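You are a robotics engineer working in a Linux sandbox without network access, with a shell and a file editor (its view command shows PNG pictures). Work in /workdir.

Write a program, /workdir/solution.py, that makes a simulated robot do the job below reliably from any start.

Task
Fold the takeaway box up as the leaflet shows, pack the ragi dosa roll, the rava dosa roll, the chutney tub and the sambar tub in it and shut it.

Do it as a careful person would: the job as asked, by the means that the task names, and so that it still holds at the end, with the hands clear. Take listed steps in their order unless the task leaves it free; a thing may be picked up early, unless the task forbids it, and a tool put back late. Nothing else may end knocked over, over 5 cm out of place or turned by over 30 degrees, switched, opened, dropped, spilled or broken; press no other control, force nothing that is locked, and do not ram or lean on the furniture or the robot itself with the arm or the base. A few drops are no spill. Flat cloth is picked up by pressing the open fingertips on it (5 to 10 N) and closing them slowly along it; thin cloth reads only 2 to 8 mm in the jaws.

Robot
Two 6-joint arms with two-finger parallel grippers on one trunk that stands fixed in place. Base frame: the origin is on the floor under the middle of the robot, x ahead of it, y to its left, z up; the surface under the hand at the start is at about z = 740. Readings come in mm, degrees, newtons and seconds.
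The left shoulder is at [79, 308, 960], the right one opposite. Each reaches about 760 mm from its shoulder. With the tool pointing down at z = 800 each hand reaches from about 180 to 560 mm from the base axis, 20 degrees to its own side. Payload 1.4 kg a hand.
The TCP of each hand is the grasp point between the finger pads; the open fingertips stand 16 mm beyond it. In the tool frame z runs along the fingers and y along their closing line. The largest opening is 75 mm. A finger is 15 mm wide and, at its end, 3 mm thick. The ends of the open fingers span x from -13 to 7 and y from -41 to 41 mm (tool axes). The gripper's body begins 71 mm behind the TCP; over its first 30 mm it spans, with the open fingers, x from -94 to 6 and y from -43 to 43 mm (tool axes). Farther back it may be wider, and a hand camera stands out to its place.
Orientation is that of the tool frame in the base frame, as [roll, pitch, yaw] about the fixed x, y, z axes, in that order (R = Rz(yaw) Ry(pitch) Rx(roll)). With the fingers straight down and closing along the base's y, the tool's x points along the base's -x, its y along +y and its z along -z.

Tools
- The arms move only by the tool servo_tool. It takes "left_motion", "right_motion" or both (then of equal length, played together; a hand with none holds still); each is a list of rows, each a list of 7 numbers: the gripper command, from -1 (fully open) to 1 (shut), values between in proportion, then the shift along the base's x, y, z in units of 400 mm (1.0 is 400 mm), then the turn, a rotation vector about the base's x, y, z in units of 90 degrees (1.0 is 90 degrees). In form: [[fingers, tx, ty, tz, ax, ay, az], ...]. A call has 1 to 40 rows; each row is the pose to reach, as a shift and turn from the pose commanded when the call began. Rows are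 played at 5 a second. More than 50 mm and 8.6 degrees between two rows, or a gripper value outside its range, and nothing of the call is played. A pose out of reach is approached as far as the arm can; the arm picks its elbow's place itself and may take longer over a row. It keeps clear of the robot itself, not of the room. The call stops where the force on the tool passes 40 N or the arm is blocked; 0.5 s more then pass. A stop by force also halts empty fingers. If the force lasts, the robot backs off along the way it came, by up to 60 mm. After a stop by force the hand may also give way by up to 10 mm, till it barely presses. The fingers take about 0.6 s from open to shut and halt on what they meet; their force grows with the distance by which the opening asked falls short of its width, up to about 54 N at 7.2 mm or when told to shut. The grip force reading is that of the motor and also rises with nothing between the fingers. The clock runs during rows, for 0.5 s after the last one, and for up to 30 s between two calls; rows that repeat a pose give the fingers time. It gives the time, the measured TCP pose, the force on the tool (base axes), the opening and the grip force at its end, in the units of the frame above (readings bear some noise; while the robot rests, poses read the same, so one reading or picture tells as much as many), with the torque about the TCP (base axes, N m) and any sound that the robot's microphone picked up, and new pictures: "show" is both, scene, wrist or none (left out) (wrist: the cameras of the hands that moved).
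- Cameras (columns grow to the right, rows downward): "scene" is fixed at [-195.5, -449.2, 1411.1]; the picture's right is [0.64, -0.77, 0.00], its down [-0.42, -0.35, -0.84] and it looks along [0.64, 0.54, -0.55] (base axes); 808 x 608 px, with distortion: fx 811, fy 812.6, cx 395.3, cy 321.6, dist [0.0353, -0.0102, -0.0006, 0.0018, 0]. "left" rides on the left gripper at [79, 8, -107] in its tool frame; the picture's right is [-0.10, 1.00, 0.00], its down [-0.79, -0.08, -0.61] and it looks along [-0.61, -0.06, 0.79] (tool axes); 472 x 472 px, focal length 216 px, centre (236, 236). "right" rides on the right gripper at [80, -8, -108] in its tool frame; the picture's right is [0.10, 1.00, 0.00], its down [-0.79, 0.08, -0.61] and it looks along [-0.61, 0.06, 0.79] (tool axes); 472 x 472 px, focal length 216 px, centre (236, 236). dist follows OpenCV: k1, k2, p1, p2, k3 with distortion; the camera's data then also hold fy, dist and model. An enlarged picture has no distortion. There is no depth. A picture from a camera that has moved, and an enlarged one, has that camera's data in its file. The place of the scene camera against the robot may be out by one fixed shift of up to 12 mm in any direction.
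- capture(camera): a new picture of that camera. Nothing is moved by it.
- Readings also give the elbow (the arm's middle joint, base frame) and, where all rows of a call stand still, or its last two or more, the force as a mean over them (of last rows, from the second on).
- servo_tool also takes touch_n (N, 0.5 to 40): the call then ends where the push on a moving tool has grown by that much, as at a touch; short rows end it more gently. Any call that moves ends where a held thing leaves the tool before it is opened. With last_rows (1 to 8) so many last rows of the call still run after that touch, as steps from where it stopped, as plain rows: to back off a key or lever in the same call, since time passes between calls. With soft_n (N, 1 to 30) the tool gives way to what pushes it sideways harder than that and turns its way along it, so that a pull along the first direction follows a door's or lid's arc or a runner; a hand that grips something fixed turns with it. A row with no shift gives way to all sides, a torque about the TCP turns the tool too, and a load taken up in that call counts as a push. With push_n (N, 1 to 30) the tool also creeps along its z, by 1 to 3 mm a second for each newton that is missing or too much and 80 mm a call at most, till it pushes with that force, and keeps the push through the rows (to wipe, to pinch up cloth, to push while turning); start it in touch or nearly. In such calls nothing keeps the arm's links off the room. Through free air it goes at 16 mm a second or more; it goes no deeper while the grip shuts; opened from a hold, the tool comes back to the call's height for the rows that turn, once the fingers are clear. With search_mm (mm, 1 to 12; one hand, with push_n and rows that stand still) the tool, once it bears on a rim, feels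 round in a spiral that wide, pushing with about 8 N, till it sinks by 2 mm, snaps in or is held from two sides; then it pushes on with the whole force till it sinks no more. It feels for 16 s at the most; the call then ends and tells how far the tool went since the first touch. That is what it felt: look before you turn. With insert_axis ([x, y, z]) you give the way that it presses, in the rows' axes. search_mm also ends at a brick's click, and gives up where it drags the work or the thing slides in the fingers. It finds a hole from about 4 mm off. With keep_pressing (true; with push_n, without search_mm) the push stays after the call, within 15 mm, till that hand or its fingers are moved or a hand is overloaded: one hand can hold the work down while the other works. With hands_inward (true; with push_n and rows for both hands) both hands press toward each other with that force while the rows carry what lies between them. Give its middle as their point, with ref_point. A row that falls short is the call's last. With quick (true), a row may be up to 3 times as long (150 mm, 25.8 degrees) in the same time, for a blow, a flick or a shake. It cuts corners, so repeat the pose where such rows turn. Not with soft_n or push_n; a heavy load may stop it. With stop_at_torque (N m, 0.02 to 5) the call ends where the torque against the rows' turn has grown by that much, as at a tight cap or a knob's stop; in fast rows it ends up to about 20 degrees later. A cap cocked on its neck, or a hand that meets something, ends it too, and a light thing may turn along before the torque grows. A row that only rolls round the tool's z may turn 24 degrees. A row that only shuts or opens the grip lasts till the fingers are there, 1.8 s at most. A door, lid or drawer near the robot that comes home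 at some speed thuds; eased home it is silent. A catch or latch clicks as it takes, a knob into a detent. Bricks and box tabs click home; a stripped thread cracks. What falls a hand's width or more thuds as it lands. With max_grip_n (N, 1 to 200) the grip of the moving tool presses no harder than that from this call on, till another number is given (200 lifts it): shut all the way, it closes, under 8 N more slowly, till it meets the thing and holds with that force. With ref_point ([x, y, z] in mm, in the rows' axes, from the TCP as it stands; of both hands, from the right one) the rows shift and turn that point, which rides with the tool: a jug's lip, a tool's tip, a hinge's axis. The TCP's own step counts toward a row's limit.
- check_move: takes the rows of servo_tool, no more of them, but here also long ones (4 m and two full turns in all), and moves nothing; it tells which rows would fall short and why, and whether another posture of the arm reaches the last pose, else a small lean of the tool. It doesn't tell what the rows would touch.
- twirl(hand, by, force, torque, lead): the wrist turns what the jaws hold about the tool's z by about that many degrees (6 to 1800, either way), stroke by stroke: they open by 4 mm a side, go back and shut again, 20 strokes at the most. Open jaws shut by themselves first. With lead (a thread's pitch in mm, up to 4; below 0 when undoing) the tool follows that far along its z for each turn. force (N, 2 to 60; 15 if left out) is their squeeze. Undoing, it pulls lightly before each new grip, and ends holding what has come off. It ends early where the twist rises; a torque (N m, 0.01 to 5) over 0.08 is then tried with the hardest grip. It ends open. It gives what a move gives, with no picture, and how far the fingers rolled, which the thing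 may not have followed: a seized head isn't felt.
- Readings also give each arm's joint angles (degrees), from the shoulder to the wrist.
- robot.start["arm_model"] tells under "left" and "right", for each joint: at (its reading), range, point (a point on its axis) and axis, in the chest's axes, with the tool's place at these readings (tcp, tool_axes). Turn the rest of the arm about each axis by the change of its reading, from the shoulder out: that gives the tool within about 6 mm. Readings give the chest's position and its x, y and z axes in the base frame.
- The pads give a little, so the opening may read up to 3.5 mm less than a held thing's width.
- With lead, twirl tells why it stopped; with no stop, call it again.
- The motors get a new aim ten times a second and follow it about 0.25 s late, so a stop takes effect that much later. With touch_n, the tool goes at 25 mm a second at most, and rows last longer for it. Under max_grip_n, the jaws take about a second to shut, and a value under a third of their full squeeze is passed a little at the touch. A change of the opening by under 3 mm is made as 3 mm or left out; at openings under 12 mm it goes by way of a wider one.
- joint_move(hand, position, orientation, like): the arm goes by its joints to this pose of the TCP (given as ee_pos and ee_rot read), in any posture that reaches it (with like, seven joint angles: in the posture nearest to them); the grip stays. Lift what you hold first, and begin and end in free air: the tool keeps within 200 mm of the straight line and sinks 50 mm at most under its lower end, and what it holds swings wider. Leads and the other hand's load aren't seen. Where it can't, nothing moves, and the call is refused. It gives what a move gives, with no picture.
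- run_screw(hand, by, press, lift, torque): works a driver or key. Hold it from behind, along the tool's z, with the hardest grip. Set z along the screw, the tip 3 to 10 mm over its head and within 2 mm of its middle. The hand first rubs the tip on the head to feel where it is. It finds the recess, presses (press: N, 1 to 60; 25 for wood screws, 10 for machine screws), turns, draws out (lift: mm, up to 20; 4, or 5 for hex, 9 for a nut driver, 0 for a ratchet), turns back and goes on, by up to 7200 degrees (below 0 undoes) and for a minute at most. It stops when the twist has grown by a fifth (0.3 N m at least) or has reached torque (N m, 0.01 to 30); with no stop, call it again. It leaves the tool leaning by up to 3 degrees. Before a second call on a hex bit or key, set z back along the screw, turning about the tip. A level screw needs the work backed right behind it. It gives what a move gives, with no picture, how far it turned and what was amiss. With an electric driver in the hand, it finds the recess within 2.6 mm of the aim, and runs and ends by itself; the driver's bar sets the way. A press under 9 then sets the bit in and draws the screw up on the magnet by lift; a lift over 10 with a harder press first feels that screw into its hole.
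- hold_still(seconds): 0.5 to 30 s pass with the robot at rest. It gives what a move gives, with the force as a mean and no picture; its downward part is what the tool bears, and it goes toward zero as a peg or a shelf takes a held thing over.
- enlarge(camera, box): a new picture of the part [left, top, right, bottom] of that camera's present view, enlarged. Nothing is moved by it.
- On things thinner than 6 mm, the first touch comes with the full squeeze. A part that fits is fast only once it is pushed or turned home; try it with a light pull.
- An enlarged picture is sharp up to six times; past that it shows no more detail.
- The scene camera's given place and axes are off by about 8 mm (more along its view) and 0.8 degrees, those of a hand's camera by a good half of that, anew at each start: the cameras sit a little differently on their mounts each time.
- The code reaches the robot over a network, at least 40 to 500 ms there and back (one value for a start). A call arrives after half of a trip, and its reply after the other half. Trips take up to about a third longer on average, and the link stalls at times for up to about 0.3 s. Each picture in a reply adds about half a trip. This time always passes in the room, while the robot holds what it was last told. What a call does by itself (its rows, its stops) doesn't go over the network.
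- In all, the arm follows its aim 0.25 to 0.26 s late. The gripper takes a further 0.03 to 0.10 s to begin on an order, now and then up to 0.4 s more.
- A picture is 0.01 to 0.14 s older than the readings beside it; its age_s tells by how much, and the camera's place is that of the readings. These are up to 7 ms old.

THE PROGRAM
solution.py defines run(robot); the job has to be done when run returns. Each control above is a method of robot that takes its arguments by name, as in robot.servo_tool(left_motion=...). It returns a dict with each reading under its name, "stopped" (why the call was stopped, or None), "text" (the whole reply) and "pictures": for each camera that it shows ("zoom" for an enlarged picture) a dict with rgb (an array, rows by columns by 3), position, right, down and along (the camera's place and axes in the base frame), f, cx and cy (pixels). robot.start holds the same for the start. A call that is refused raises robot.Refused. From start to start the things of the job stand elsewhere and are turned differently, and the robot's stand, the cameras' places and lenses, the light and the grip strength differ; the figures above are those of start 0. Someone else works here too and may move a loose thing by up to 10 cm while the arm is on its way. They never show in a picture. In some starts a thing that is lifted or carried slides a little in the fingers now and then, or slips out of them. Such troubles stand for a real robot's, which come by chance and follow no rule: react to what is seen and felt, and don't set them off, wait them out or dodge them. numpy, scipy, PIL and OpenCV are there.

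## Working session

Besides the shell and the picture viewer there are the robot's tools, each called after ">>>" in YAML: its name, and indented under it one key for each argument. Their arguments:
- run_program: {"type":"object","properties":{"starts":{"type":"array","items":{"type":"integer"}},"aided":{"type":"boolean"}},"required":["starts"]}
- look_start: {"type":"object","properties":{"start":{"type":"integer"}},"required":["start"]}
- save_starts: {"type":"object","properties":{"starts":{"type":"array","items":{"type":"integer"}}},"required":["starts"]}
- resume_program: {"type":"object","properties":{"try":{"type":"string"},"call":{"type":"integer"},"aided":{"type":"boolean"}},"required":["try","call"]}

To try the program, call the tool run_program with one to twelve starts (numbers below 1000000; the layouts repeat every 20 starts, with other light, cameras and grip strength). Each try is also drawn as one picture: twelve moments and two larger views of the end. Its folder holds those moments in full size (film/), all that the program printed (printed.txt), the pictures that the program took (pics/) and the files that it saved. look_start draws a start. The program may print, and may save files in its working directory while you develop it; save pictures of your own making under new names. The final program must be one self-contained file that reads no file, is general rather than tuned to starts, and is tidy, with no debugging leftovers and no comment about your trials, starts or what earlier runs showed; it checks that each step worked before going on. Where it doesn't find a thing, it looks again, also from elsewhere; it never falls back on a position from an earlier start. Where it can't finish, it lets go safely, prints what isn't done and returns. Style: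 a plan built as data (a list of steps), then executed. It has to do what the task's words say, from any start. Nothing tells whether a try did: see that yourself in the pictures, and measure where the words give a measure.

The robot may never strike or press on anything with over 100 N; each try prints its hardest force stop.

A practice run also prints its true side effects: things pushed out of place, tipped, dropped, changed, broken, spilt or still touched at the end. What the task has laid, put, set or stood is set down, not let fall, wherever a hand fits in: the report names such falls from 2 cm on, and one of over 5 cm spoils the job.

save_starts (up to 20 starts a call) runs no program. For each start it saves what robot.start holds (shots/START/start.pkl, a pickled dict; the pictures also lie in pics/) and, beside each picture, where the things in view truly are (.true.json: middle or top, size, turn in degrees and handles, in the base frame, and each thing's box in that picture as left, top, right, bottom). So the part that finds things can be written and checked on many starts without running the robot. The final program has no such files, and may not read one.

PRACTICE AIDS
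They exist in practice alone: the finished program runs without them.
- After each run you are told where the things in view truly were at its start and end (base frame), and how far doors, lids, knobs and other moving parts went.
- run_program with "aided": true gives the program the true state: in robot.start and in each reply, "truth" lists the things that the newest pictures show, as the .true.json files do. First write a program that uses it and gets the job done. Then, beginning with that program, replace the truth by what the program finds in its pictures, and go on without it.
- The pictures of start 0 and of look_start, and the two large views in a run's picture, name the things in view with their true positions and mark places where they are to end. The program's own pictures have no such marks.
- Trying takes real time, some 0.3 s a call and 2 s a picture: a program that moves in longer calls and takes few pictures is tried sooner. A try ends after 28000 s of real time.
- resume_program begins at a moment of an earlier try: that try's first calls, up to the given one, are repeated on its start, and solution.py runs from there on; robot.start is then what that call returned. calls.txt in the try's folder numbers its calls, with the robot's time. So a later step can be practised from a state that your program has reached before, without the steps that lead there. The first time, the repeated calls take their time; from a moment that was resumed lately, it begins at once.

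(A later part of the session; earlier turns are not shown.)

```bash
cd /workdir && cat s/c_arms.py s/d_truth.py s/e2_truth.py
```

```text
# ------------------------------------------------------------------ motion

ROW_MM, ROW_DEGREES, ROWS_A_CALL = 44.0, 7.5, 22
PARKED = {hand: (np.array([290.0, 400 * s, 900]), aim(-UP, heading(180))) for hand, s in zip(HANDS, (1, -1))}


class Trouble(Exception):
    """A step did not go as planned."""


def angle_between(R0, R1):
    return np.degrees(np.arccos(np.clip((np.sum(R0 * R1, axis=(-1, -2)) - 1) / 2, -1, 1)))


class Arms:
    """Moves the hands and tells where they are and what they feel."""

    def __init__(self, robot):
        self.robot, self.reading = robot, robot.start
        self.sent = {hand: self.read(hand) for hand in HANDS}
        self.jaws = {hand: self.width(hand) for hand in HANDS}
        self.sounds = []

    def read(self, hand):
        R = Rotation.from_euler("xyz", self.reading[hand + "_ee_rot"], degrees=True).as_matrix()
        return self.reading[hand + "_ee_pos"] + R @ TIP, R

    def width(self, hand):
        return float(np.clip(self.reading[hand + "_width"], 0, OPEN))

    def lag(self, hand):
        q = inverse(hand, *self.read(hand))[0]
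        return q, inverse(hand, *self.sent[hand])[0] - q

    def pose(self, hand):
        q, lag = self.lag(hand)
        return forward(hand, q - FLEX * lag)[:2]

    def force(self, hand, at):
        """The force with which a hand pushes at a point, from how far its joints lag."""
        q, lag = self.lag(hand)
        weight = np.array([1, 1, 1, 5, 5, 5])
        return np.linalg.lstsq(levers(hand, q, at) * weight[:, None], lag * STIFFNESS * weight, rcond=None)[0]

    def balls(self, hand):
        return body(hand, *self.sent[hand], self.jaws[hand])[0]

    def move(self, paths, step=ROW_MM, rest=0, carrying=False, **options):
        """Play each hand's list of (tip, axes, opening) together; what is left out stays as it is."""
        rows = {hand: [] for hand in paths}
        last = {hand: (*self.sent[hand], self.jaws[hand]) for hand in paths}
        for i in range(max(map(len, paths.values()))):
            goals = {hand: tuple(old if new is None else new for old, new in
                                 itertools.zip_longest(last[hand], path[min(i, len(path) - 1)]))
                     for hand, path in paths.items()}
            count = int(max(max(norm(goals[hand][0] - last[hand][0]) / step,
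                                angle_between(goals[hand][1], last[hand][1]) / ROW_DEGREES) for hand in paths)) + 1
            for hand, (tip, R, width) in goals.items():
                tip0, R0, _ = last[hand]
                swing = Rotation.from_matrix(R @ R0.T).as_rotvec()
                rows[hand] += [(tip0 + (tip - tip0) * k, Rotation.from_rotvec(swing * k).as_matrix() @ R0, width)
                               for k in np.arange(1, count + 1) / count]
            last = goals
        rows = {hand: way + way[-1:] * rest for hand, way in rows.items()}
        for first in range(0, len(next(iter(rows.values()))), ROWS_A_CALL):
            self.play({hand: way[first:first + ROWS_A_CALL] for hand, way in rows.items()}, step, carrying, options)

    def play(self, rows, step, carrying, options):
        motions = {}
        for hand, way in rows.items():
            tip0, R0 = self.sent[hand]
            motions[hand + "_motion"] = [
                [1 - 2 * width / OPEN, *((tip - tip0 - (R - R0) @ TIP) / 400),
                 *(Rotation.from_matrix(R @ R0.T).as_rotvec() / (np.pi / 2))] for tip, R, width in way]
        try:
            self.reading = self.robot.servo_tool(**motions, **options)
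        except self.robot.Refused as refusal:
            raise Trouble(f"a move was refused: {refusal}")
        self.sounds += [self.reading["heard"]] if self.reading.get("heard") else []
        stopped = self.reading["stopped"]
        short = [hand for hand in rows if hand + " hand out of reach" in self.reading["text"]]
        for hand, way in rows.items():
            self.sent[hand] = self.read(hand) if stopped or hand in short else way[-1][:2]
            self.jaws[hand] = way[-1][2]
        if stopped and "left the tool" in stopped and not carrying:
            row = int(re.search(r"row (\d+)", stopped).group(1))
            self.move({hand: way[min(row, len(way)) - 1:] for hand, way in rows.items()}, step, 0, carrying, **options)
        elif stopped or short:
            raise Trouble(stopped or f"the {short[0]} hand fell short")

    def go(self, hand, *path, **options):
        self.move({hand: path}, **options)

    def travel(self, hand, tip, R, width, tree, level, load=0.0):
        """Go through free air, round whatever is in the way; a load hangs so far below the tips."""
        if not load:
            self.sent[hand] = self.read(hand)
        wide = max(width, self.width(hand))
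        other = self.balls(OTHER[hand])

        def room(q):
            tips, axes = forward(hand, q)[:2]
            balls, margin = body(hand, tips, axes, wide)
            below = np.minimum((balls[..., 2] - RADII).min(axis=-1), tips[..., 2] - load) - level
            free = np.minimum(clearance(balls, tree), below)
            if load:
                free = np.minimum(free, tree.query(tips)[0] - load)
            return np.stack([margin * 4, arm_gap(balls, other) * 2, free], axis=-1)

        def line(stops, count):
            return np.concatenate([np.linspace(a, b, count) for a, b in zip(stops, stops[1:])])

        start, goal = inverse(hand, *self.sent[hand])[0], inverse(hand, tip, R)[0]
        needed = np.minimum(room(np.array([start, goal])).min(axis=0) - 2, 15)
        random = np.random.default_rng(0)
        routes = [[start, goal]]
        for spread_ in (0.1, 0.2, 0.35, 0.6):
            for shares in [(0.5,), (0.25,), (0.75,), (0.2, 0.8)] * 15:
                detour = random.normal(0, spread_, 6) + spread_ * np.array([0, -0.7, -0.4, 0, 0, 0])
                routes.append([start, *(start + (goal - start) * k + detour for k in shares), goal])
        route = next((r for r in routes if (room(line(r, 25)) >= needed).all()), None)
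        if route is None:
            raise Trouble(f"the {hand} hand has no free way")
        tips, axes = forward(hand, line(route, 150))[:2]
        rows = np.cumsum(np.maximum(norm(np.diff(tips, axis=0)) / ROW_MM,
                                    angle_between(axes[1:], axes[:-1]) / ROW_DEGREES)) * 1.15
        picks = np.searchsorted(rows, np.arange(1, rows[-1]))
        self.go(hand, *((tips[i], axes[i], width) for i in picks), (tip, R, width), carrying=bool(load))


# development stand-in for the eyes
import pickle
from PIL import Image
np.set_printoptions(precision=1, suppress=True, linewidth=200)
TABLE = 740.0
CAMERA = np.array([79.5, 0, -107.5])
TRUTH, FRESH, LINE, SHOTS = {}, set(), [], []


def absorb(reply):
    if "truth" in reply:
        FRESH.clear()
    for t in reply.get("truth", []):
        n = t["name"].replace("takeaway box ", ""); TRUTH[n] = t; FRESH.add(n)


def short(names=None):
    ab = lambda n: "".join(w[0] for w in n.split())
    return " ".join(f"{ab(n)}={t['now']:.0f}" for n, t in sorted(TRUTH.items()) if n in FRESH and "now" in t and abs(t["now"]) > 1.6 and (names is None or n in names))


def note(*words):
    if LINE:
        print("   ", "".join(LINE)); LINE.clear()
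    f = lambda w: f"{w:.0f}" if isinstance(w, float) else {k[:9]: round(v) for k, v in w.items()} if isinstance(w, dict) else w
    print(*map(f, words))


WATCH = []
def trace(lane, finger):
    absorb(lane.cell.arms.reading)
    if WATCH:
        LINE.append(" |%.0f,%.0f F%.0f,%.0f:" % (*lane.where(finger), *lane.felt(finger)) + "/".join(f"{TRUTH[n]['now']:.0f}" if n in FRESH else "?" for n in WATCH))


class Thing:
    def __init__(self, centre, size, yaw):
        self.centre, self.size, self.yaw = np.array(centre, float), np.array(size, float), yaw
        self.bottom = self.centre[2] - self.size[2] / 2

    def points(self):
        g = np.array(list(itertools.product(*(np.linspace(-s / 2, s / 2, int(s / 12) + 2) for s in self.size))))
        return self.centre + g @ turn(UP, self.yaw).T


class Eyes:
    def __init__(self, robot):
        self.robot = robot

    def shot(self, cell, camera, tag):
        reply = self.robot.capture(camera=camera); absorb(reply)
        SHOTS.append(dict(tag=tag, camera=camera, picture=reply["pictures"][camera], truth=reply.get("truth"), known=dict(TRUTH),
                          reading={k: v for k, v in cell.arms.reading.items() if k not in ("pictures", "text", "truth")},
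                          sent=dict(cell.arms.sent), box=cell.box and (cell.box.origin, cell.box.yaw, cell.box.angles)))
        pickle.dump(SHOTS[-1], open(f"shot{len(SHOTS):03d}.pkl", "wb"))
        b = TRUTH["takeaway box"]
        angles = {n: t["now"] for n, t in TRUTH.items() if n in FRESH and "now" in t}
        cell.box = Box(*b["centre"][:2], b["yaw"], TABLE, {**(cell.box.angles if cell.box else {}), **angles})
        for n, t in TRUTH.items():
            if "size" in t and "takeaway" not in t["name"]:
                cell.things[n] = Thing(t["centre"], t["size"], t["yaw"])
def _survey(cell):
    for hand in HANDS:
        if cell.box is None:
            absorb(cell.arms.reading); cell.eyes.shot(cell, "scene", "start")
        high = cell.box.angles["lid"] > 20
        if cell.view(hand, cell.box.at(0, 60 if high else 10, 110 if high else 20), 330 if high else 290):
            cell.eyes.shot(cell, hand, "survey")
        cell.park(hand)
    b = cell.box
    note(f"t={cell.arms.reading['t']:.0f}", b.origin[:2], float(b.yaw), " ".join(f"{''.join(w[0] for w in n.split())}={a:.0f}" for n, a in b.angles.items() if abs(a) > 1.6))
Cell.survey = _survey
Cell.confirm = lambda cell, hand: cell.eyes.shot(cell, hand, "confirm")
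def _angles(cell):
    absorb(cell.arms.reading); return short()
Cell.angles = _angles
LOG = []
_play = Arms.play
def _logged(self, rows, *a):
    try:
        return _play(self, rows, *a)
    finally:
        LOG.append((rows, {k: v for k, v in self.reading.items() if k not in ("pictures", "text")}))
Arms.play = _logged
def guarded(main):
    def run(robot):
        try:
            main(robot)
        except Trouble as e:
            note("TROUBLE", str(e)[:150])
        finally:
            note("end"); pickle.dump(LOG, open("log.pkl", "wb"))
    return run
```

```bash
cd /workdir && cat s/e_cell.py s/d_eyes.py
```

```text
# ------------------------------------------------------------ the workplace

GOOD = 14.0  # margin with which a planned move counts as safe
STAND = 165.0  # the robot's stand reaches out this far over the table


def fan(leans, azimuths=range(0, 360, 30), cameras=range(0, 360, 30)):
    """Tool axes that point down, or lean from that, in every direction."""
    ways = [(0, 0)] * (0 in leans) + [(lean, a) for lean in leans if lean for a in azimuths]
    lean, azimuth, camera = np.array([(*way, c) for way in ways for c in cameras], float).T
    return aim(mix(-UP, heading(azimuth), lean), heading(camera)), lean


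class Cell:
    """The robot, and what it knows of the table before it."""

    def __init__(self, robot):
        self.arms, self.eyes = Arms(robot), Eyes(robot)
        self.box, self.level = None, TABLE
        self.things, self.packed = {}, {}
        self.fixtures, self.table_edge = np.array([[2000.0, 0, 0]]), 0.0

    def clutter(self, *without):
        """Points on all that is not the box."""
        return np.vstack([self.fixtures] + [thing.points() for name, thing in self.things.items() if name not in without])

    def tree(self, box=None, without=()):
        box_points = [] if box is None else [box.points(without)]
        return cKDTree(np.vstack([self.clutter()] + box_points))

    def travel(self, hand, tip, R, width):
        self.arms.travel(hand, tip, R, width, self.tree(self.box), self.level)

    def park(self, *hands):
        for hand in hands or HANDS:
            if norm(self.arms.sent[hand][0] - PARKED[hand][0]) > 5:
                self.travel(hand, *PARKED[hand], self.arms.jaws[hand])

    def view(self, hand, target, distance=290.0):
        """Bring a hand's camera to where it sees a point well; False if there is no such place."""
        R, lean = fan((10, 20, 30, 40, 50), range(0, 360, 20), range(90, 271, 30))
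        sight = mix(R[..., 2], -R[..., 0], 12)
        tips = target - distance * sight - R @ (CAMERA - TIP)
        balls, margin = body(hand, tips, R, OPEN)
        room = np.minimum(arm_gap(balls, self.arms.balls(OTHER[hand])), clearance(balls, self.tree(self.box)) - 10)
        margin = np.minimum(np.minimum(margin, room), tips[:, 2] - self.level - 60)
        wanted = mix(-UP, unit((target - SHOULDER[hand]) * [0.4, 1, 0]), 28)
        best = np.argmax(np.minimum(margin, 20) - 30 * norm(sight - wanted) - 6 * np.abs(R[:, 1, 0]))
        if margin[best] > 5:
            self.travel(hand, tips[best], R[best], OPEN)
        return margin[best] > 5

    def free(self, box, poses):
        """Room round the box at each of these (x, y, yaw), and whether the table bears it there."""
        local = (box.points()[::5] - box.origin) @ np.column_stack([box.U, box.V, UP])
        x, y, yaw = np.asarray(poses, float).T
        points = (np.stack([x, y, np.full_like(x, self.level)], axis=-1)[:, None] + times(local[:, 2], UP)
                  + local[:, :1] * heading(yaw)[:, None] + local[:, 1:2] * heading(yaw + 90)[:, None])
        room = self.tree().query(points, distance_upper_bound=100)[0].min(axis=1)
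        chest = (points[..., 0] - STAND + 60 * (local[:, 2] < 15)).min(axis=1)
        borne = x - SIDE_U * np.abs(cos(yaw)) - END_V * np.abs(sin(yaw)) - self.table_edge + 30
        return np.minimum(np.minimum(room, chest), borne)


def judge(hand, tips, R, widths, forces, tree):
    """Balls that a hand sweeps in a piece of work, as it is and as it is commanded, and its least margin."""
    balls, margin = body(hand, tips, R, widths)
    aimed, aimed_margin = body(hand, *pushing(hand, tips, R, forces), widths)
    least = min(margin.min(), aimed_margin.min() + 8, clearance(balls, tree).min() * 2)
    return np.concatenate([balls, aimed]), least


class Hold:
    """One hand's shut fingers pressing the box to the table while the other works."""
    AXES, LEANS = fan((0, 15, 28, 40))

    def __init__(self, cell, box, hand, spots, work, weight, later=(), push=0 * UP):
        self.cell, self.hand, self.weight = cell, hand, weight
        tips = np.repeat(box.at(*np.transpose(spots), CARD), len(self.AXES), axis=0)
        R = np.tile(self.AXES, (len(spots), 1, 1))
        tips[:, 2] += overhang(R)
        cost = np.tile(self.LEANS, len(spots)) * 0.3 + np.repeat(np.arange(len(spots)), len(self.AXES))
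        balls, margin = body(hand, tips, R, 0)
        self.margin = -100.0
        keep = margin > 0
        if not keep.any():
            return
        tips, R, cost, balls, margin = tips[keep], R[keep], cost[keep], balls[keep], margin[keep]
        aimed_tips, aimed_R = pushing(hand, tips, R, -weight * UP - push)
        aimed, aimed_margin = body(hand, aimed_tips, aimed_R, 0)
        tree = cKDTree(np.vstack([cell.clutter()] + [state.points(without=("base",)) for state in (box, *later)]))
        for lift in (45, 90):
            margin = np.minimum(margin, body(hand, tips + UP * lift, R, 0)[1] + 10)
        margin = np.minimum.reduce([margin + 10, aimed_margin + 15] + [
            2 * clearance(balls + UP * lift, tree, skip_fingertips=True) for lift in (0, 30, 60, 90)])
        keep = np.argsort(-margin)[:max(1, np.sum(margin > 4))]
        margin = np.minimum.reduce([margin[keep], arm_gap(balls[keep], work) + 10, arm_gap(aimed[keep], work) + 10])
        best = np.argmax(np.minimum(margin, 26) - cost[keep] - 0.12 * norm(aimed_tips - tips)[keep])
        self.margin, self.tip, self.R = margin[best], tips[keep[best]], R[keep[best]]

    def against(self, push):
        """The row that holds the box against the other hand's push."""
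        return pushing(self.hand, self.tip, self.R, -self.weight * UP - 0.6 * push * [1, 1, 0])

    def down(self):
        cell, hand = self.cell, self.hand
        cell.travel(hand, self.tip + UP * 90, self.R, 0)
        cell.confirm(hand)
        cell.arms.go(hand, (self.tip + UP * 40,), (self.tip + UP * 8,), step=20)
        cell.arms.go(hand, pushing(hand, self.tip - UP * 2, self.R, -7 * UP), step=5, rest=1)
        self.tip = cell.arms.pose(hand)[0]
        cell.arms.go(hand, self.against(0 * UP), step=8)

    def off(self):
        tip = self.cell.arms.pose(self.hand)[0]
        self.cell.arms.go(self.hand, (tip, self.R), (tip + UP * 10,), (tip + UP * 90,), step=16)


class Lane:
    """The upright plane across a crease, in which a hand pushes a panel over: x runs inward, z up."""

    def __init__(self, cell, hand, crease, inward, camera):
        self.cell, self.hand, self.crease, self.inward = cell, hand, crease, inward
        self.camera, self.hold = camera, None

    def point(self, x, z):
        return self.crease + times(x, self.inward) + times(z, UP)

    def pose(self, x, z, lean, width, finger=-1):
        """The hand's pose with its outer (-1) or inner (1) finger at a point."""
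        R = aim(mix(-UP, self.inward, lean), self.camera * np.cross(self.inward, UP))
        return self.point(x, z) - times(finger * width / 2, mix(self.inward, UP, lean)), R

    def judge(self, rows, tree):
        """Rate rows of (x, z, lean, opening, push inward, push up)."""
        x, z, lean, width, push, lift = np.array(rows, float).T
        return judge(self.hand, *self.pose(x, z, lean, width), width, times(push, self.inward) + times(lift, UP), tree)

    def finger(self, finger=-1):
        tip, R = self.cell.arms.pose(self.hand)
        return tip + finger * R[:, 1] * np.sign(R[:, 1] @ self.inward) * self.cell.arms.width(self.hand) / 2

    def where(self, finger=-1):
        offset = self.finger(finger) - self.crease
        return np.array([offset @ self.inward, offset[2]])

    def felt(self, finger=-1):
        force = self.cell.arms.force(self.hand, self.finger(finger))
        return np.array([force @ self.inward, force[2]])

    def stroke(self, rows, finger=-1, step=9, rest=0, **options):
        """Go through rows of (x, z, lean, opening, push inward, push up) in one go."""
        forces = [self.inward * row[4] + UP * row[5] for row in rows]
        paths = {self.hand: [(*pushing(self.hand, *self.pose(*row[:4], finger), force, self.point(*row[:2])), row[3])
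                             for row, force in zip(rows, forces)]}
        if self.hold:
            paths[self.hold.hand] = [self.hold.against(force) for force in forces]
        self.cell.arms.move(paths, step, rest, **options)
        trace(self, finger)

    def put(self, x, z, lean, width, force=(0, 0), **options):
        self.stroke([(x, z, lean, width, *force)], **options)

    def track(self, x, z, lean, width, least, most, finger=-1, rest=0):
        """Go to a point, making up for the force met so far, within bounds."""
        self.put(x, z, lean, width, np.clip(self.felt(finger), least, most), finger=finger, rest=rest)

    def feel_table(self, x, lean, width):
        """Lower the outer finger to the table, and count heights from there."""
        below = overhang(self.pose(x, 0, lean, width)[1]) * (width == 0)
        self.put(x, below + 18, lean, width, step=20)
        for z in below + np.array([4, 0, -4, -8, -12]):
            self.put(x, z, lean, width, rest=1)
            if self.where()[1] > z + 2.5:
                break
        self.crease = self.crease + UP * (self.where()[1] - below)


class WallGrip:
    """A hand gripping a standing wall, to shift or tilt the box by it."""

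    def __init__(self, cell, box, hands, walls, motion, work=None):
        """motion: the turns and shifts, as (R, t), that the box is to go through."""
        self.cell, self.margin, best = cell, -100.0, -1e9
        turns, shifts = map(np.array, zip(*motion))
        for wall, along in walls:
            _, crease, away, _ = PANELS[wall]
            flat = np.add(crease, np.multiply(away, 28)) + along * np.abs(away[::-1])
            tip = box.on(wall, flat) if wall != "front wall" else box.at(along, -EAR_V, 27)
            line = box.U * away[1] - box.V * away[0]
            tree = cell.tree(box, without=(wall, "wall top", "inner wall") if wall == "front wall" else (wall,))
            for hand, camera, lean in itertools.product(hands, (1, -1), (0, 15, -15, 30, -30)):
                R = aim(mix(-UP, line, lean), camera * line)
                before, margin = body(hand, tip - np.outer((0, 30, 65), R[:, 2]), R * np.ones((3, 1, 1)), 44)
                balls, on_way = body(hand, turns @ tip + shifts, turns @ R, 10)
                after = body(hand, turns[-1] @ (tip - 60 * R[:, 2]) + shifts[-1], turns[-1] @ R, 30)[1]
                margin = min(margin.min(), on_way.min(), after)
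                if margin < 0:
                    continue
                others = body(OTHER[hand], *PARKED[OTHER[hand]], OPEN)[0] if work is None else work
                margin = min(margin + 5, arm_gap(balls, others).min() + 10, 2 * clearance(before, tree).min() + 10)
                score = min(margin, 30) - 0.25 * abs(lean) - 0.02 * abs(along)
                if score > best:
                    best, self.margin, self.hand, self.tip, self.R, self.box = score, margin, hand, tip, R, box
                    self.thickness = 9 if wall == "front wall" else CARD

    def take(self):
        cell, hand = self.cell, self.hand
        cell.travel(hand, self.tip - 65 * self.R[:, 2], self.R, 44)
        cell.confirm(hand)
        shift, spin = self.box.change_to(cell.box)
        self.tip, self.R = spin @ self.tip + shift, spin @ self.R
        cell.arms.go(hand, (self.tip - 50 * self.R[:, 2], self.R), (self.tip,), step=25)
        cell.arms.go(hand, (None, None, 0), rest=3)
        if not 0.8 < cell.arms.width(hand) < self.thickness + 4:
            raise Trouble("the wall is not in the jaws")

    def let_go(self):
        tip, R = self.cell.arms.sent[self.hand]
        self.cell.arms.go(self.hand, (tip, R, 32), rest=2)
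        self.cell.arms.go(self.hand, (tip - 65 * R[:, 2],), step=25)


# ------------------------------------------------------------------ seeing

TABLE = 740.0
CAMERA = np.array([79.5, 0, -107.5])  # in the tool's frame
FINGERTIPS = np.array([[2.5, -39, 16], [2.5, 39, 16]])  # as that camera sees the open fingers end


def ramp(value, low, high):
    return np.clip((value - low) / (high - low), 0, 1)


def edge_table():
    """Points along the panels' edges, and the half planes that bound each panel."""
    points, fences = [], np.zeros((len(NAMES), 6, 3))
    for index, (parent, crease, away, outline) in enumerate(PANELS.values()):
        outline = np.array(outline, float)
        for k, (a, b) in enumerate(zip(outline, np.roll(outline, -1, axis=0))):
            out = unit((b - a)[::-1] * [1, -1])
            out *= np.sign(out @ (a - outline.mean(axis=0)))
            fences[index, k] = *out, out @ a
            if parent is None or abs((a - crease) @ away) + abs((b - crease) @ away) > 1:
                count = int(norm(b - a) / 8)
                points += [(index, *(a + (b - a) * (i + 0.5) / count), *unit(b - a)) for i in range(count)]
    points = np.array(points)
    return points[:, 0].astype(int), points[:, 1:3], points[:, 3:], fences


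EDGE_PANEL, EDGE_POINT, EDGE_WAY, FENCES = edge_table()
HANGS_ON = np.eye(len(NAMES), dtype=bool)
for child, parent in enumerate(PARENTS):
    HANGS_ON[child] |= HANGS_ON[parent]


def sample(image, pixels):
    pixels = np.asarray(pixels, np.float32) - 0.5
    return cv2.remap(image, pixels.reshape(len(pixels), -1, 2), None, cv2.INTER_LINEAR).reshape(pixels.shape[:-1])


class View:
    """A picture from a hand's camera, sorted by colour, with the place from which it was taken."""

    def __init__(self, picture, tip, R):
        self.f, self.centre = picture["f"], np.array([picture["cx"], picture["cy"]], float)
        rgb = picture["rgb"].astype(np.float32)
        if picture.get("dist") is not None:
            lens = np.array([[self.f, 0, picture["cx"]], [0, picture.get("fy", self.f), picture["cy"]], [0, 0, 1]])
            rgb = cv2.undistort(rgb, lens, np.array(picture["dist"], float))
        self.tip, self.R, self.error = tip, R, np.zeros(6)
        self.read_eye, self.read_axes = picture["position"], np.array([picture[k] for k in ("right", "down", "along")])
        light = np.log(cv2.GaussianBlur(rgb, (0, 0), 0.8) + 4)
        grey = np.median(light[330:460, 190:290], axis=(0, 1))
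        light -= grey - grey.mean()
        self.red, self.yellow = light[..., 0] - light[..., 1], light[..., 1] - light[..., 2]
        self.bright = light.max(axis=-1)
        self.dark = (np.hypot(self.red, self.yellow - 0.03) < 0.19) & (self.bright < np.log(105))
        shade = ramp(self.bright, np.log(150), np.log(100))
        self.card = (ramp(self.yellow - 0.09 * shade, 0.15, 0.22) * ramp(self.red - 0.3 * self.yellow, 0.42, 0.2)
                     * ramp(self.red, -0.08, 0.06))
        self.table = (self.red > 0.4) & (self.yellow < 0.5 * self.red)
        self.slopes = [cv2.Sobel(self.bright, -1, dx, 1 - dx) / 8 for dx in (1, 0)]
        self.hide(cv2.morphologyEx(self.dark.astype(np.uint8), cv2.MORPH_OPEN, np.ones((3, 3))))
        self.shift(np.zeros(6))

    def hide(self, mask):
        self.hidden = mask
        self.clear = 1 - cv2.dilate(mask, np.ones((7, 7))).astype(np.float32)

    def hide_balls(self, balls):
        mask = self.hidden.copy()
        for pixel, depth, radius in zip(*self.project(balls), RADII):
            if depth > radius:
                cv2.circle(mask, tuple(pixel.astype(int).tolist()), int((radius + 6) * self.f / depth), 1, -1)
        self.hide(mask)

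    def shift(self, change):
        """Correct the hand's pose: a turn about its fingertips (degrees) and a shift."""
        self.error = self.error + change
        spin = Rotation.from_rotvec(self.error[:3], degrees=True).as_matrix()
        self.eye, self.axes = self.tip + self.error[3:] + spin @ (self.read_eye - self.tip), self.read_axes @ spin.T

    def project(self, points):
        seen = (points - self.eye) @ self.axes.T
        return self.centre + self.f * seen[..., :2] / np.maximum(seen[..., 2:], 1), seen[..., 2]

    def rays(self, pixels):
        return (pixels - self.centre) / self.f @ self.axes[:2] + self.axes[2]

    def on_plane(self, pixels, height):
        rays = self.rays(pixels)
        return self.eye + times((height - self.eye[2]) / np.minimum(rays[..., 2], -1e-3), rays)

    def mount(self):
        """How far the camera sits from its given place, told by where the open fingertips show."""
        lines, sums = [], []
        for fingertip in self.tip + (FINGERTIPS - TIP) @ self.R.T:
            left, top = self.project(fingertip)[0].astype(int) - 26
            rows, columns = np.nonzero(self.hidden[top:top + 52, left:left + 52])
            if not len(rows) or rows.min() == 0:
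                return None
            rows, columns = np.nonzero(self.dark[top + rows.min() - 2:top + 52, left:left + 52]) + np.array([[rows.min() - 2], [0]])
            ray = unit(self.rays(np.array([left + columns[rows <= rows.min() + 1].mean() + 0.5, top + rows.min()])))
            lines.append(np.eye(3) - np.outer(ray, ray))
            sums.append(lines[-1] @ (fingertip - self.eye))
        return self.R.T @ np.linalg.solve(sum(lines), sum(sums))

    def cast(self, shifts, axes, pixels):
        """Which panel each pixel shows (-1 for none), and at what depth."""
        eye = np.einsum("pk,pkj->pj", self.eye - shifts, axes)[:, None]
        rays = self.rays(pixels) @ axes
        depth = -eye[..., 2] / (rays[..., 2] + 1e-9)
        flat = eye[..., :2] + times(depth, rays[..., :2])
        inside = (flat @ np.swapaxes(FENCES[..., :2], 1, 2) <= FENCES[:, None, :, 2] + 1).all(axis=-1)
        depth = np.where(inside & (depth > 0), depth, 1e6)
        return np.where(depth.min(axis=0) < 1e6, depth.argmin(axis=0), -1), depth.min(axis=0)

    def edges(self, shifts, axes):
        """The box's edges that should show: panel, point, pixel, direction across, and whether it is an outline."""
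        panel = EDGE_PANEL
        points = shifts[panel] + np.einsum("nij,nj->ni", axes[panel, :, :2], EDGE_POINT)
        pixels, depth = self.project(points)
        keep = (depth > 30) & (np.abs(pixels - self.centre) < self.centre - 4).all(axis=1)
        keep &= sample(self.clear, pixels) > 0.5
        panel, points, pixels, depth = panel[keep], points[keep], pixels[keep], depth[keep]
        ways = np.einsum("nij,nj->ni", axes[panel, :, :2], EDGE_WAY[keep])
        across = unit((self.project(points + ways)[0] - pixels + 1e-9)[:, ::-1] * [1, -1])
        shown, reach = self.cast(shifts, axes, np.concatenate([pixels, pixels + 3 * across, pixels - 3 * across]))
        (_, ahead, behind), (nearest, far_ahead, far_behind) = shown.reshape(3, -1), reach.reshape(3, -1)
        outline = (ahead < 0) != (behind < 0)
        tilt = np.abs(dot(axes[ahead, :, 2], axes[behind, :, 2]))
        step = np.maximum(np.minimum(far_ahead, far_behind) - depth, (ahead != behind) * np.abs(far_ahead - far_behind) - 8)
        keep = (nearest > depth - 4) & (outline | (tilt < cos(30)) | (step > 6))
        across *= np.where(behind < 0, -1, 1)[:, None]
        faces = axes[panel, :, 2] * CARD / 2
        points = points + times(outline * np.sign(dot(self.project(points + faces)[0] - pixels, across)), faces)
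        return panel[keep], points[keep], self.project(points[keep])[0], across[keep], outline[keep]

    def contrast(self, pixels, across, outline, reach):
        """How much each edge shows at each whole offset within reach."""
        if not len(pixels):
            return np.zeros((0, 2 * reach + 1))
        line = pixels[:, None] + np.arange(-reach - 3, reach + 4)[:, None] * across[:, None]
        slope = np.abs(sum(sample(image, line) * across[:, k:k + 1] for k, image in enumerate(self.slopes)))
        crease = np.tanh(cv2.filter2D(slope, -1, np.array([[1, 2, 3, 2, 1]]) / 9) / 0.05)
        card = sample(self.card, line)
        rim = cv2.filter2D(card, -1, np.array([[1, 2, 3, 0, -3, -2, -1]]) / 6)
        inner = crease * cv2.filter2D(card, -1, np.ones((1, 7)) / 7)
        return (np.where(outline[:, None], rim, inner) * sample(self.clear, line))[:, 3:-3]

    def cover(self, shifts, axes):
        """The box's silhouette, at a quarter of the size."""
        mask = np.zeros(np.array(self.card.shape) // 4, np.uint8)
        for shift, frame, panel in zip(shifts, axes, PANELS.values()):
            pixels, depth = self.project(shift + np.array(panel[3]) @ frame[:, :2].T)
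            if depth.min() > 5:
                cv2.fillConvexPoly(mask, (pixels.clip(-8000, 8000) * 4 - 8).astype(np.int32), 1, shift=4)
        return mask

    def votes(self):
        """For each pixel of the small picture: 1 for card, -1 for something else, 0 where the robot is."""
        return cv2.resize((2 * self.card - 1) * (1 - self.hidden), np.array(self.card.shape) // 4, interpolation=cv2.INTER_AREA)


def refine(box, views, reaches, slack, trusted=NAMES):
    """Move the box, its creases and the cameras till the model's edges lie on those in the pictures.

    slack: how far each crease may be from the angle it has now.
    """
    start = np.r_[box.origin[:2], box.yaw, [box.angles[name] for name in NAMES]]
    spreads = np.r_[40, 40, 15, [slack.get(name, 0.7) for name in NAMES], np.tile(HAND_ERROR, len(views))]
    now, used = start.copy(), np.isin(NAMES, trusted)
    for reach in reaches:
        shifts, axes = box.frames()
        hinges, lines = shifts + np.einsum("pij,pj->pi", axes, CREASES), np.einsum("pij,pj->pi", axes, CREASE_LINES)
        lines[0] = 0
        normal = np.diag(spreads ** -2)
        pull = -np.concatenate([now - start] + [view.error for view in views]) / spreads ** 2
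        for k, view in enumerate(views):
            panel, points, pixels, across, outline = view.edges(shifts, axes)
            contrast = view.contrast(pixels, across, outline, reach)
            offsets = np.arange(-reach, reach + 1)
            peak = np.argmax(contrast * (1 - 0.5 * np.abs(offsets) / reach), axis=1)
            near = np.maximum(contrast - 0.5 * contrast.max(axis=1, initial=0)[:, None], 0) * (np.abs(offsets - offsets[peak, None]) <= 2)
            miss = near @ offsets / (near.sum(axis=1) + 1e-6)
            weight = ramp(contrast[np.arange(len(peak)), peak], 0.25, 0.7) * used[panel] * np.where(outline, 1, 0.4 * (reach < 9))
            weight /= (1 + (3 * miss / reach) ** 2) * (2 + reach / 3) ** 2
            depth = view.project(points)[1]
            gain = times(view.f / depth, across @ view.axes[:2] - times(dot(across, pixels - view.centre) / view.f, view.axes[2]))
            J = np.zeros((len(panel), len(spreads)))
            J[:, :2], J[:, 2] = gain[:, :2], np.radians(np.cross(points - box.origin, gain)[:, 2])
            J[:, 3:len(now)] = np.radians(dot(np.cross(points[:, None] - hinges, gain[:, None]), lines)) * HANGS_ON[panel]
            J[:, len(now) + 6 * k:][:, :6] = -np.c_[np.radians(np.cross(points - view.tip, gain)), gain]
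            view.certainty = (J.T @ times(weight, J))[len(now) + 6 * k:, len(now) + 6 * k:][:6, :6]
            normal += J.T @ times(weight, J)
            pull += J.T @ (weight * miss)
        change = np.linalg.solve(normal, pull)
        now += change[:len(now)]
        for view, part in zip(views, change[len(now):].reshape(-1, 6)):
            view.shift(part)
        box = Box(*now[:3], box.origin[2], dict(zip(NAMES, now[3:])))
    return box


HAND_ERROR = np.array([2.5, 2.5, 2.5, 4, 4, 4])
```

```bash
cd /workdir && sed -n 1,380p s/f_ops.py
```

```text
# ----------------------------------------------------------- moving the box

def glide(box, goal):
    """Evenly spaced (x, y, yaw) from where the box stands to a goal."""
    change = np.array([*(goal[:2] - box.origin[:2]), wrap(goal[2] - box.yaw)])
    count = int(max(norm(change[:2]) / 18, abs(change[2]) / 5)) + 2
    return np.array([*box.origin[:2], box.yaw]) + np.linspace(0, 1, count)[:, None] * change


class Carry:
    """Slide the box over the table by one of its standing walls."""

    def __init__(self, cell, box, goal):
        self.cell, self.goal = cell, goal
        walls = [(f"{side} side", v) for side in SIDES.values() for v in (0, -35, 35) if box.angles[f"{side} side"] > 65]
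        if box.angles["inner wall"] > 80:
            walls += [("front wall", u) for u in (0, -35, 35)]
        motion = [box.change_to(box.moved(*pose))[::-1] for pose in glide(box, goal)]
        self.grip = WallGrip(cell, box, HANDS, walls, motion)
        self.margin = self.grip.margin

    def run(self):
        cell, grip = self.cell, self.grip
        grip.take()
        changes = [cell.box.change_to(cell.box.moved(*pose)) for pose in glide(cell.box, self.goal)]
        cell.arms.go(grip.hand, *((spin @ grip.tip + shift + UP, spin @ grip.R) for shift, spin in changes), rest=1)
        cell.box = cell.box.moved(*self.goal)
        grip.let_go()


class Drag:
    """Slide the flat blank over the table under the fingertips; it cannot be turned this way."""
    WEIGHT = 12.0

    def __init__(self, cell, box, goal):
        self.cell, self.shift = cell, np.array([*(goal[:2] - box.origin[:2]), 0])
        self.tip = box.at(0, 60, CARD)
        R, lean = fan((0, 15, 28))
        options = []
        for hand in HANDS:
            margin = np.minimum.reduce([body(hand, self.tip + offset + UP * z, R, 0)[1]
                                        for offset in (0, self.shift) for z in (-10, 90)])
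            score = np.minimum(margin, 40) - 0.5 * lean
            options.append((score.max(), margin[np.argmax(score)], hand, R[np.argmax(score)]))
        _, self.margin, self.hand, self.R = max(options, key=lambda option: option[0])

    def run(self):
        cell, arms, hand = self.cell, self.cell.arms, self.hand
        cell.travel(hand, self.tip + UP * 90, self.R, 0)
        cell.confirm(hand)
        arms.go(hand, (self.tip + UP * 8,), step=20)
        arms.go(hand, pushing(hand, self.tip - UP * 2, self.R, -5 * UP), step=5, rest=1)
        start = arms.pose(hand)[0]
        force = self.WEIGHT * (0.45 * unit(self.shift) - UP)
        shares = np.linspace(0, 1, int(norm(self.shift) / 14) + 2)
        arms.go(hand, pushing(hand, start, self.R, -self.WEIGHT * UP),
                *(pushing(hand, start + self.shift * k, self.R, force) for k in shares), step=15, rest=1)
        end = arms.pose(hand)[0]
        cell.box = cell.box.moved(*(cell.box.origin + end - start)[:2], cell.box.yaw)
        arms.go(hand, (end, self.R), (end + UP * 10,), (end + UP * 90,), step=16)


def arrange(cell, plan, wanted):
    """Plan a piece of work, after bringing the box as near to a wanted (x, y, yaw) as suits it."""
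    for attempt in range(4):
        box = cell.box
        flat = max(box.angles["left side"], box.angles["right side"]) < 65
        here = np.array([*box.origin[:2], box.yaw])
        yaws = [box.yaw] if flat else wanted[2] + np.arange(-40, 41, 10)
        poses = np.array(list(itertools.product(wanted[0] + np.arange(-80, 121, 20),
                                                wanted[1] + np.arange(-240, 241, 20), yaws)))
        room = cell.free(box, poses)
        least = min(15, cell.free(box, [here])[0] - 2)
        poses = np.vstack([here, poses[room > max(least, 8)]])
        cost = np.hypot(norm((poses - wanted)[:, :2] * [1.5, 1]), 3 * wrap(poses[:, 2] - wanted[2]))
        cost[0] -= 60 + 100 * attempt
        best = (0, None, None)
        for index in np.argsort(cost)[:160]:
            work = plan(box.moved(*poses[index]))
            margin, shift = work.margin + (4 if index == 0 else 0), None
            if index and margin > best[0]:
                if cell.free(box, glide(box, poses[index])).min() < min(least, 6):
                    continue
                shift = (Drag if flat else Carry)(cell, box, poses[index])
                margin = min(margin, shift.margin + 6)
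            if margin > best[0]:
                best = (margin, work, shift)
            if margin >= GOOD:
                break
        _, work, shift = best
        note("arrange", type(work).__name__, here, best[0], shift and poses[index])
        if work is None:
            break
        cell.park()
        if shift is None:
            return work
        shift.run()
        cell.survey()
    raise Trouble("there is no place for the box where the hands can do this")


# ----------------------------------------------------------------- folding

class SideFold:
    """Pry a side wall off the table by its edge and press it right over, so that it springs back upright."""
    KEY_ROWS = [(-62, 90, 8, OPEN, 0, 0), (-62, 0, 8, OPEN, 0, 0), (-52, 0, 8, OPEN, 13, 0), (-30, 35, 8, OPEN, 9, 0),
                (0, 45, 8, 40, 6, 0), (46, 15, 8, 25, 4, -20)]

    def __init__(self, cell, box, s):
        self.cell, self.s, self.name, self.margin = cell, s, f"{SIDES[s]} side", -100.0
        tree, options = cell.tree(), []
        for hand, v, camera in itertools.product(HANDS, (0, -25, 25, -50, 50), (1, -1)):
            lane = Lane(cell, hand, box.at(s * SIDE_U, v), -s * box.U, camera)
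            work, margin = lane.judge(self.KEY_ROWS, tree)
            on_table = lane.point(-75, 0)[0] - cell.table_edge
            options.append((min(margin, on_table + 10), v, lane, work))
        for margin, v, lane, work in sorted(options, key=lambda option: -min(option[0], 40))[:6]:
            if margin <= max(self.margin, 0):
                continue
            holder = OTHER[lane.hand]
            toward = np.sign((SHOULDER[holder] - box.origin) @ box.V)
            spots = [(s * u, v + toward * dv) for u, dv in ((0, 30), (0, 42), (-12, 42), (0, 54)) if abs(v + toward * dv) < 85]
            hold = Hold(cell, box, holder, spots, work, 20, push=lane.inward * 8)
            if min(margin, hold.margin) > self.margin:
                self.margin, self.lane, self.hold, self.v = min(margin, hold.margin), lane, hold, v
            if self.margin > 28:
                break

    def press_edge(self, angle, push):
        """Bring the pad against the wall's edge; tells where that edge is."""
        lane = self.lane
        height, down = max(WALL * sin(angle) - 9, 0), -2 * (angle < 10)
        lane.put(-WALL * cos(angle) - 12, height + 3, 8, OPEN, step=14)
        lane.put(-WALL * cos(angle), height, 8, OPEN, (3, down))
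        for share in (0.55, 1):
            lane.put(lane.where()[0], height, 8, OPEN, (push * share, down), step=14)
        if lane.where()[0] > 16 - WALL * cos(angle):
            self.back_off()
            raise Trouble("the finger rode over the wall's edge")
        return lane.where()[0]

    def back_off(self):
        x, z = self.lane.where()
        self.lane.stroke([(x, z + 3, 8, OPEN, 0, 0), (-67, max(z + 3, 20), 8, OPEN, 0, 0)], step=20)

    def pry(self):
        """A brisk lift by friction, after which the edge stays clear of the table."""
        x = self.press_edge(0, 13)
        rows = [(x + WALL * (1 - cos(a)), WALL * sin(a), 8, OPEN, 13, lift) for a, lift in ((5, 3), (13, 3), (22, 2), (30, 1))]
        self.lane.stroke(rows + rows[-1:] + [(x, 27, 8, OPEN, 0, 0), (-66, 22, 8, OPEN, 0, 0)], step=22)

    def lift(self, start):
        """Carry the edge up by friction till the wall is steep enough to be pushed."""
        lane = self.lane
        x = self.press_edge(start, 12)
        for before, angle in itertools.pairwise([start] + [a for a in (25, 42) if a > start]):
            lane.put(lane.where()[0] + WALL * (cos(before) - cos(angle)), WALL * sin(angle) - 8, 8, OPEN, (12, 0))
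            if lane.where()[0] > x + WALL * (cos(start) - cos(angle)) + 28:
                self.back_off()
                raise Trouble("the finger slipped off the wall's edge")

    def run(self):
        cell, lane = self.cell, self.lane
        self.hold.down()
        cell.travel(lane.hand, *lane.pose(-62, 90, 8, OPEN), OPEN)
        cell.confirm(lane.hand)
        lane.crease, lane.inward, lane.hold = cell.box.at(self.s * SIDE_U, self.v), -self.s * cell.box.U, self.hold
        lane.feel_table(-64, 8, OPEN)
        angle = cell.box.angles[self.name]
        if angle < 7:
            self.pry()
            angle = 9
        if angle < 42:
            self.lift(angle)
        for a in (55, 75, 95, 112, 126):
            lane.track(-44 * cos(a) - 1.5, 44 * sin(a), 8, OPEN if a < 80 else 40, (0, -4), (9, 2))
        for x, z in ((36, 33), (43, 26), (46, 19), (46, 14), (46, 14)):
            lane.track(x, z, 8, 25, (2, -20), (4, 0))
        for a in (150, 125, 105, 88):
            lane.put(-45 * cos(a) - 3, 45 * sin(a) + 2, 8, 25)
        lane.put(-12, 46, 8, 45)
        lane.put(-12, 90, 8, 45, step=25)
        self.hold.off()
        cell.box = cell.box.folded({self.name: 90, **{f"{SIDES[self.s]} {end} ear": -40 for end in ENDS.values()}})


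class GripFold:
    """Grip a panel, turn it far over its crease, bring it back to square and let go."""

    def __init__(self, cell, box, name, goal, grips, schedules, spots, weight):
        """grips: (point, tool axes) on the flat panel; schedules: first and last angles of the other creases."""
        self.cell, self.name, self.margin = cell, name, -100.0
        start, clutter, options = box.angles[name], cell.tree(), []
        for schedule, ahead in itertools.product(schedules, (0, 14)):
            angles = np.r_[np.arange(start + ahead, goal - 4, 8), goal]
            states = [{other: first + (last - first) * k for other, (first, last) in schedule.items()} | {name: angle}
                      for angle, k in zip(angles, np.linspace(0, 1, len(angles)))]
            frames = self.frames(box, states)
            for hand, grip in itertools.product(HANDS, grips):
                tips, R = self.poses(frames, grip)
                balls, margin = body(hand, tips, R, CARD)
                before, ready = body(hand, tips[0] - np.outer((0, 50), R[0, :, 2]), R[[0, 0]], 48)
                margin = np.minimum.accumulate(np.minimum(margin + 8, 2 * clearance(balls, clutter)))
                count = np.sum(margin > GOOD) - 1
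                if ready.min() > 4 and count > 2 and angles[count - 1] > min(start + 60, goal - 13):
                    least = min(margin[count], ready.min() + 10)
                    score = angles[count - 1] + min(least, 30) - 0.3 * ahead
                    options.append((score, least, hand, grip, states[:count], np.concatenate([balls[:count + 1:2], before])))
        for _, margin, hand, grip, states, work in sorted(options, key=lambda option: -option[0])[:5]:
            hold = Hold(cell, box, OTHER[hand], spots, work, weight, [box.folded(states[1]), box.folded(states[-1])])
            if min(margin, hold.margin) > self.margin:
                self.margin, self.hand, self.grip, self.states, self.hold = min(margin, hold.margin), hand, grip, states, hold
            if self.margin >= GOOD:
                break

    def frames(self, box, states):
        """The panel as it stands now, turned as in the first state; then the panel in each state."""
        frames = [box.folded(state).frame(self.name) for state in states]
        return [(*box.frame(self.name), frames[0][1])] + [(shift, axes, axes) for shift, axes in frames]

    @staticmethod
    def poses(frames, grip):
        shifts, axes, facing = map(np.array, zip(*frames))
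        return shifts + axes[..., :2] @ grip[0], facing @ grip[1]

    def way(self, states):
        return list(zip(*self.poses(self.frames(self.cell.box, states), self.grip)))

    def run(self):
        cell, arms, hand, name = self.cell, self.cell.arms, self.hand, self.name
        self.hold.down()
        tip, R = self.way(self.states)[0]
        cell.travel(hand, tip - 50 * R[:, 2], R, 48)
        cell.confirm(hand)
        over, first, *way = self.way(self.states)
        arms.go(hand, over, (None, None, 16), first, step=18, rest=1)
        arms.go(hand, (None, None, 0), rest=3)
        if not 0.8 < arms.width(hand) < 7:
            raise Trouble(f"the {name} is not in the jaws")
        note(name, hand, self.states[0], self.states[-1], self.margin, cell.angles())
        arms.go(hand, *way, step=15, rest=8)
        note("  top", arms.width(hand), cell.angles())
        settled = max(0.62 * (self.states[-1][name] - 12), self.states[0][name])
        back = [state for state in self.states[::-1] if state[name] > settled + 3]
        back.append({**(back or self.states)[-1], name: settled})
        way = self.way(back)[1:]
        arms.go(hand, *way, step=15)
        arms.go(hand, (None, None, 30), rest=3)
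        tip, R = way[-1]
        arms.go(hand, (tip - 55 * R[:, 2],), step=20)
        self.hold.off()
        cell.box = cell.box.folded({name: settled})


def ear_fold(cell, box, s, t):
    down = np.array([-s, 0.0, 0])
    grips = [(np.array([s * (SIDE_U + 32), t * (EAR_V + 40 + 4 * camera)]), aim(down, np.array([0, t * camera, 0.0])))
             for camera in (1, -1)]
    spots = [(s * u, t * v) for u, v in ((0, -20), (-25, -20), (0, -50), (-30, -50), (-40, 30))]
    return GripFold(cell, box, f"{SIDES[s]} {ENDS[t]} ear", 163, grips, [{f"{SIDES[s]} side": (90, 90)}], spots, 12)


def wing_fold(cell, box, s):
    out, down = np.array([s, 0.0, 0]), np.array([0, -1.0, 0])
    grips = [(np.array([s * (WING_U + 33), 296.0]), aim(mix(down, -out, slant), camera * out))
             for camera, slant in ((1, 20), (1, 30), (-1, 5))]
    a, b = box.angles["back wall"], box.angles["lid"]
    schedules = [{"back wall": (a + first, a + last), "lid": (b + first / 2, b + last / 2)}
                 for first, last in ((0, 0), (0, 20), (14, 20), (14, 36))]
    spots = [(-s * u, v) for u, v in ((40, -30), (55, -50), (20, -55), (55, 0))]
    return GripFold(cell, box, f"{SIDES[s]} lid wing", 150, grips, schedules, spots, 16)


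def flap_fold(cell, box):
    down, across = np.array([0, -1.0, 0]), np.array([1.0, 0, 0])
    grips = [(np.array([u, FLAP_V + 22]), aim(mix(down, across, -0.6 * u), camera * across))
             for camera in (1, -1) for u in (0, 40, -40)]
    a, b = box.angles["back wall"], box.angles["lid"]
    schedules = [{"back wall": (a + first, a - last), "lid": (b + first / 2, b - last)}
                 for first in (0, 20) for last in (4, 10)]
    spots = [(u, v) for u in (-55, 55) for v in (-50, 0, 50)]
    return GripFold(cell, box, "lid flap", 124, grips, schedules, spots, 14)


class FrontFold:
    """Raise the front wall, roll the inner wall over the ears and press its tabs home."""
    KEY_ROWS = [(-135, 60, 50, 0, 0, 0), (-135, 8, 50, 0, 0, 0), (-60, 24, 50, 0, 6, 0), (-3, 48, 35, 0, 6, 0),
                (-30, 45, 35, 52, 4, -6), (0, 22, 0, 30, 8, -8), (0, 11, 0, 30, 8, -15), (3, 54, 0, 0, 0, -22)]

    def __init__(self, cell, box):
        self.cell, self.margin = cell, -100.0
        tree = cell.tree()
        tipped = turn(box.U, -2.5)
        raised = [(np.eye(3), 0 * UP), (tipped, box.origin - tipped @ box.origin + UP * 38)]
        for hand, u, camera in itertools.product(HANDS, (0, -20, 20), (1, -1)):
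            lane = Lane(cell, hand, box.at(u, -END_V), box.V, camera)
            work, margin = lane.judge(self.KEY_ROWS, tree)
            margin = min(margin, 30 - abs(u) / 4)
            if margin <= max(self.margin, 0):
                continue
            hold = Hold(cell, box, OTHER[hand], [(u, v) for v in (20, 35, 50, 65)], work, 18, push=box.V * 6)
            walls = [(f"{side} side", v) for side in SIDES.values() for v in (-30, 10)]
            grip = WallGrip(cell, box, [OTHER[hand]], walls, raised, work[:3])
            if min(margin, hold.margin, grip.margin) > self.margin:
                self.margin, self.lane, self.u = min(margin, hold.margin, grip.margin), lane, u
                self.hold, self.grip = hold, grip

    def get_under(self):
        """The other hand lifts the box by a side, so that the finger can slip under the front."""
        cell, lane, grip = self.cell, self.lane, self.grip
        lane.feel_table(-135, 50, 0)
        lane.put(-135, 7, 50, 0)
        grip.take()
        lane.crease[:2], lane.inward = cell.box.at(self.u, -END_V)[:2], cell.box.V
        tipped = turn(cell.box.U, -2.5) @ grip.R
        cell.arms.go(grip.hand, (grip.tip + UP * 38, tipped), step=10, rest=1)
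        lane.put(-97, 7, 50, 0, step=15)
        cell.arms.go(grip.hand, (grip.tip + UP * 9, tipped), step=8)
        grip.let_go()

    def run(self):
        cell, lane = self.cell, self.lane
        cell.travel(lane.hand, *lane.pose(-135, 60, 50, 0), 0)
        cell.confirm(lane.hand)
        lane.crease, lane.inward = cell.box.at(self.u, -END_V), cell.box.V
        self.get_under()
        self.hold.down()
        lane.crease[:2], lane.inward, lane.hold = cell.box.at(self.u, -END_V)[:2], cell.box.V, self.hold
        for x, z, lean in ((-92, 17, 50), (-84, 24, 50), (-72, 24, 50), (-60, 24, 50), (-48, 24, 50), (-39, 29, 47), (-29, 36, 43), (-19, 41, 38),
                           (-11, 45, 35), (-7, 48, 35)):
            lane.track(x, z, lean, 0, (2, -2), (9, 6))
        lane.hold = None
        for x, z, lean, width in ((-8, 64, 35, 0), (0, 82, 35, 20), (10, 83, 35, 52), (20, 78, 35, 52), (28, 68, 33, 52),
                                  (32, 57, 30, 52), (32, 46, 26, 50), (28, 36, 21, 43)):
            lane.track(x, z, lean, width, (0, -9), (4, 1), finger=1)
        for z, lean, width in ((22, 14, 36), (22, 4, 31), (17, 0, 30), (13, 0, 30), (13, 0, 30)):
            lane.track(-3, z, lean, width, (5, -22), (7, -4), rest=1)
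        for width in (22, 14, 0, 0):
            lane.put(-2, max(lane.where()[1], 13), 0, width, (4, -3), rest=2)
        if cell.arms.width(lane.hand) > 12:
            raise Trouble("the inner wall does not go down")
        x, z = lane.where() + [cell.arms.width(lane.hand) / 2, 0]
        cell.arms.sounds.clear()
        for sunk, squeeze in enumerate((28, 20, 14, 10)):
            if "click" not in str(cell.arms.sounds):
                lane.put(x, z - sunk, 0, 0, (0, -19), rest=2, max_grip_n=squeeze)
        lane.put(x, z, 0, 0)
        lane.put(x - 11, 13, 0, 22, rest=2, max_grip_n=200)
        lane.put(x - 11, 75, 0, 22, step=20)
        lane.put(x, 75, 0, 0, rest=2)
        lane.put(x, 55, 0, 0)
        for push in (5, 12, 18):
            lane.put(x, max(lane.where()[1], 48), 0, 0, (0, -push), rest=2)
        lane.put(x, 62, 0, 0)
        lane.put(x, 100, 0, 0, step=25)
        note("sounds", cell.arms.sounds)
        self.hold.off()
        cell.box = cell.box.folded({"front wall": 90, "wall top": 90, "inner wall": 90,
                                    "left front ear": 90, "right front ear": 90})


class BackFold:
    """Tilt the tray, set a finger under the lid near its hinge and lower the tray; then push the lid on over."""
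    TILT, REACH = 40, 112
    APPROACH = [(-335, 90, 50), (-265, 100, 60), (-190, 115, 68)]
    RAISING = [(40, 36, 72), (32, 42, 70), (22, 48, 68), (11, 54, 66), (0, 60, 62), (0, 72, 58), (0, 84, 55), (0, 95, 52)]
    CLOSING = [(25, 120, 50), (37, 120, 45), (48, 116, 40), (58, 110, 35), (68, 104, 30), (78, 98, 30)]

    def __init__(self, cell, box):
        self.cell, self.margin = cell, -100.0
        tree = cell.tree()
        rows = [*self.APPROACH, *(self.raising(*state) for state in self.RAISING), *map(self.closing, self.CLOSING)]
        motion = [self.tilted(box, angle) for angle in (0, self.TILT / 2, self.TILT)]
        for hand, u, camera in itertools.product(HANDS, (0, -25, 25), (1, -1)):
            lane = Lane(cell, hand, box.at(u, END_V), -box.V, camera)
            work, margin = lane.judge([(*row, 0, 3, 0) for row in rows], tree)
            margin = min(margin, 30 - abs(u) / 4)
            if margin <= max(self.margin, 0):
                continue
```

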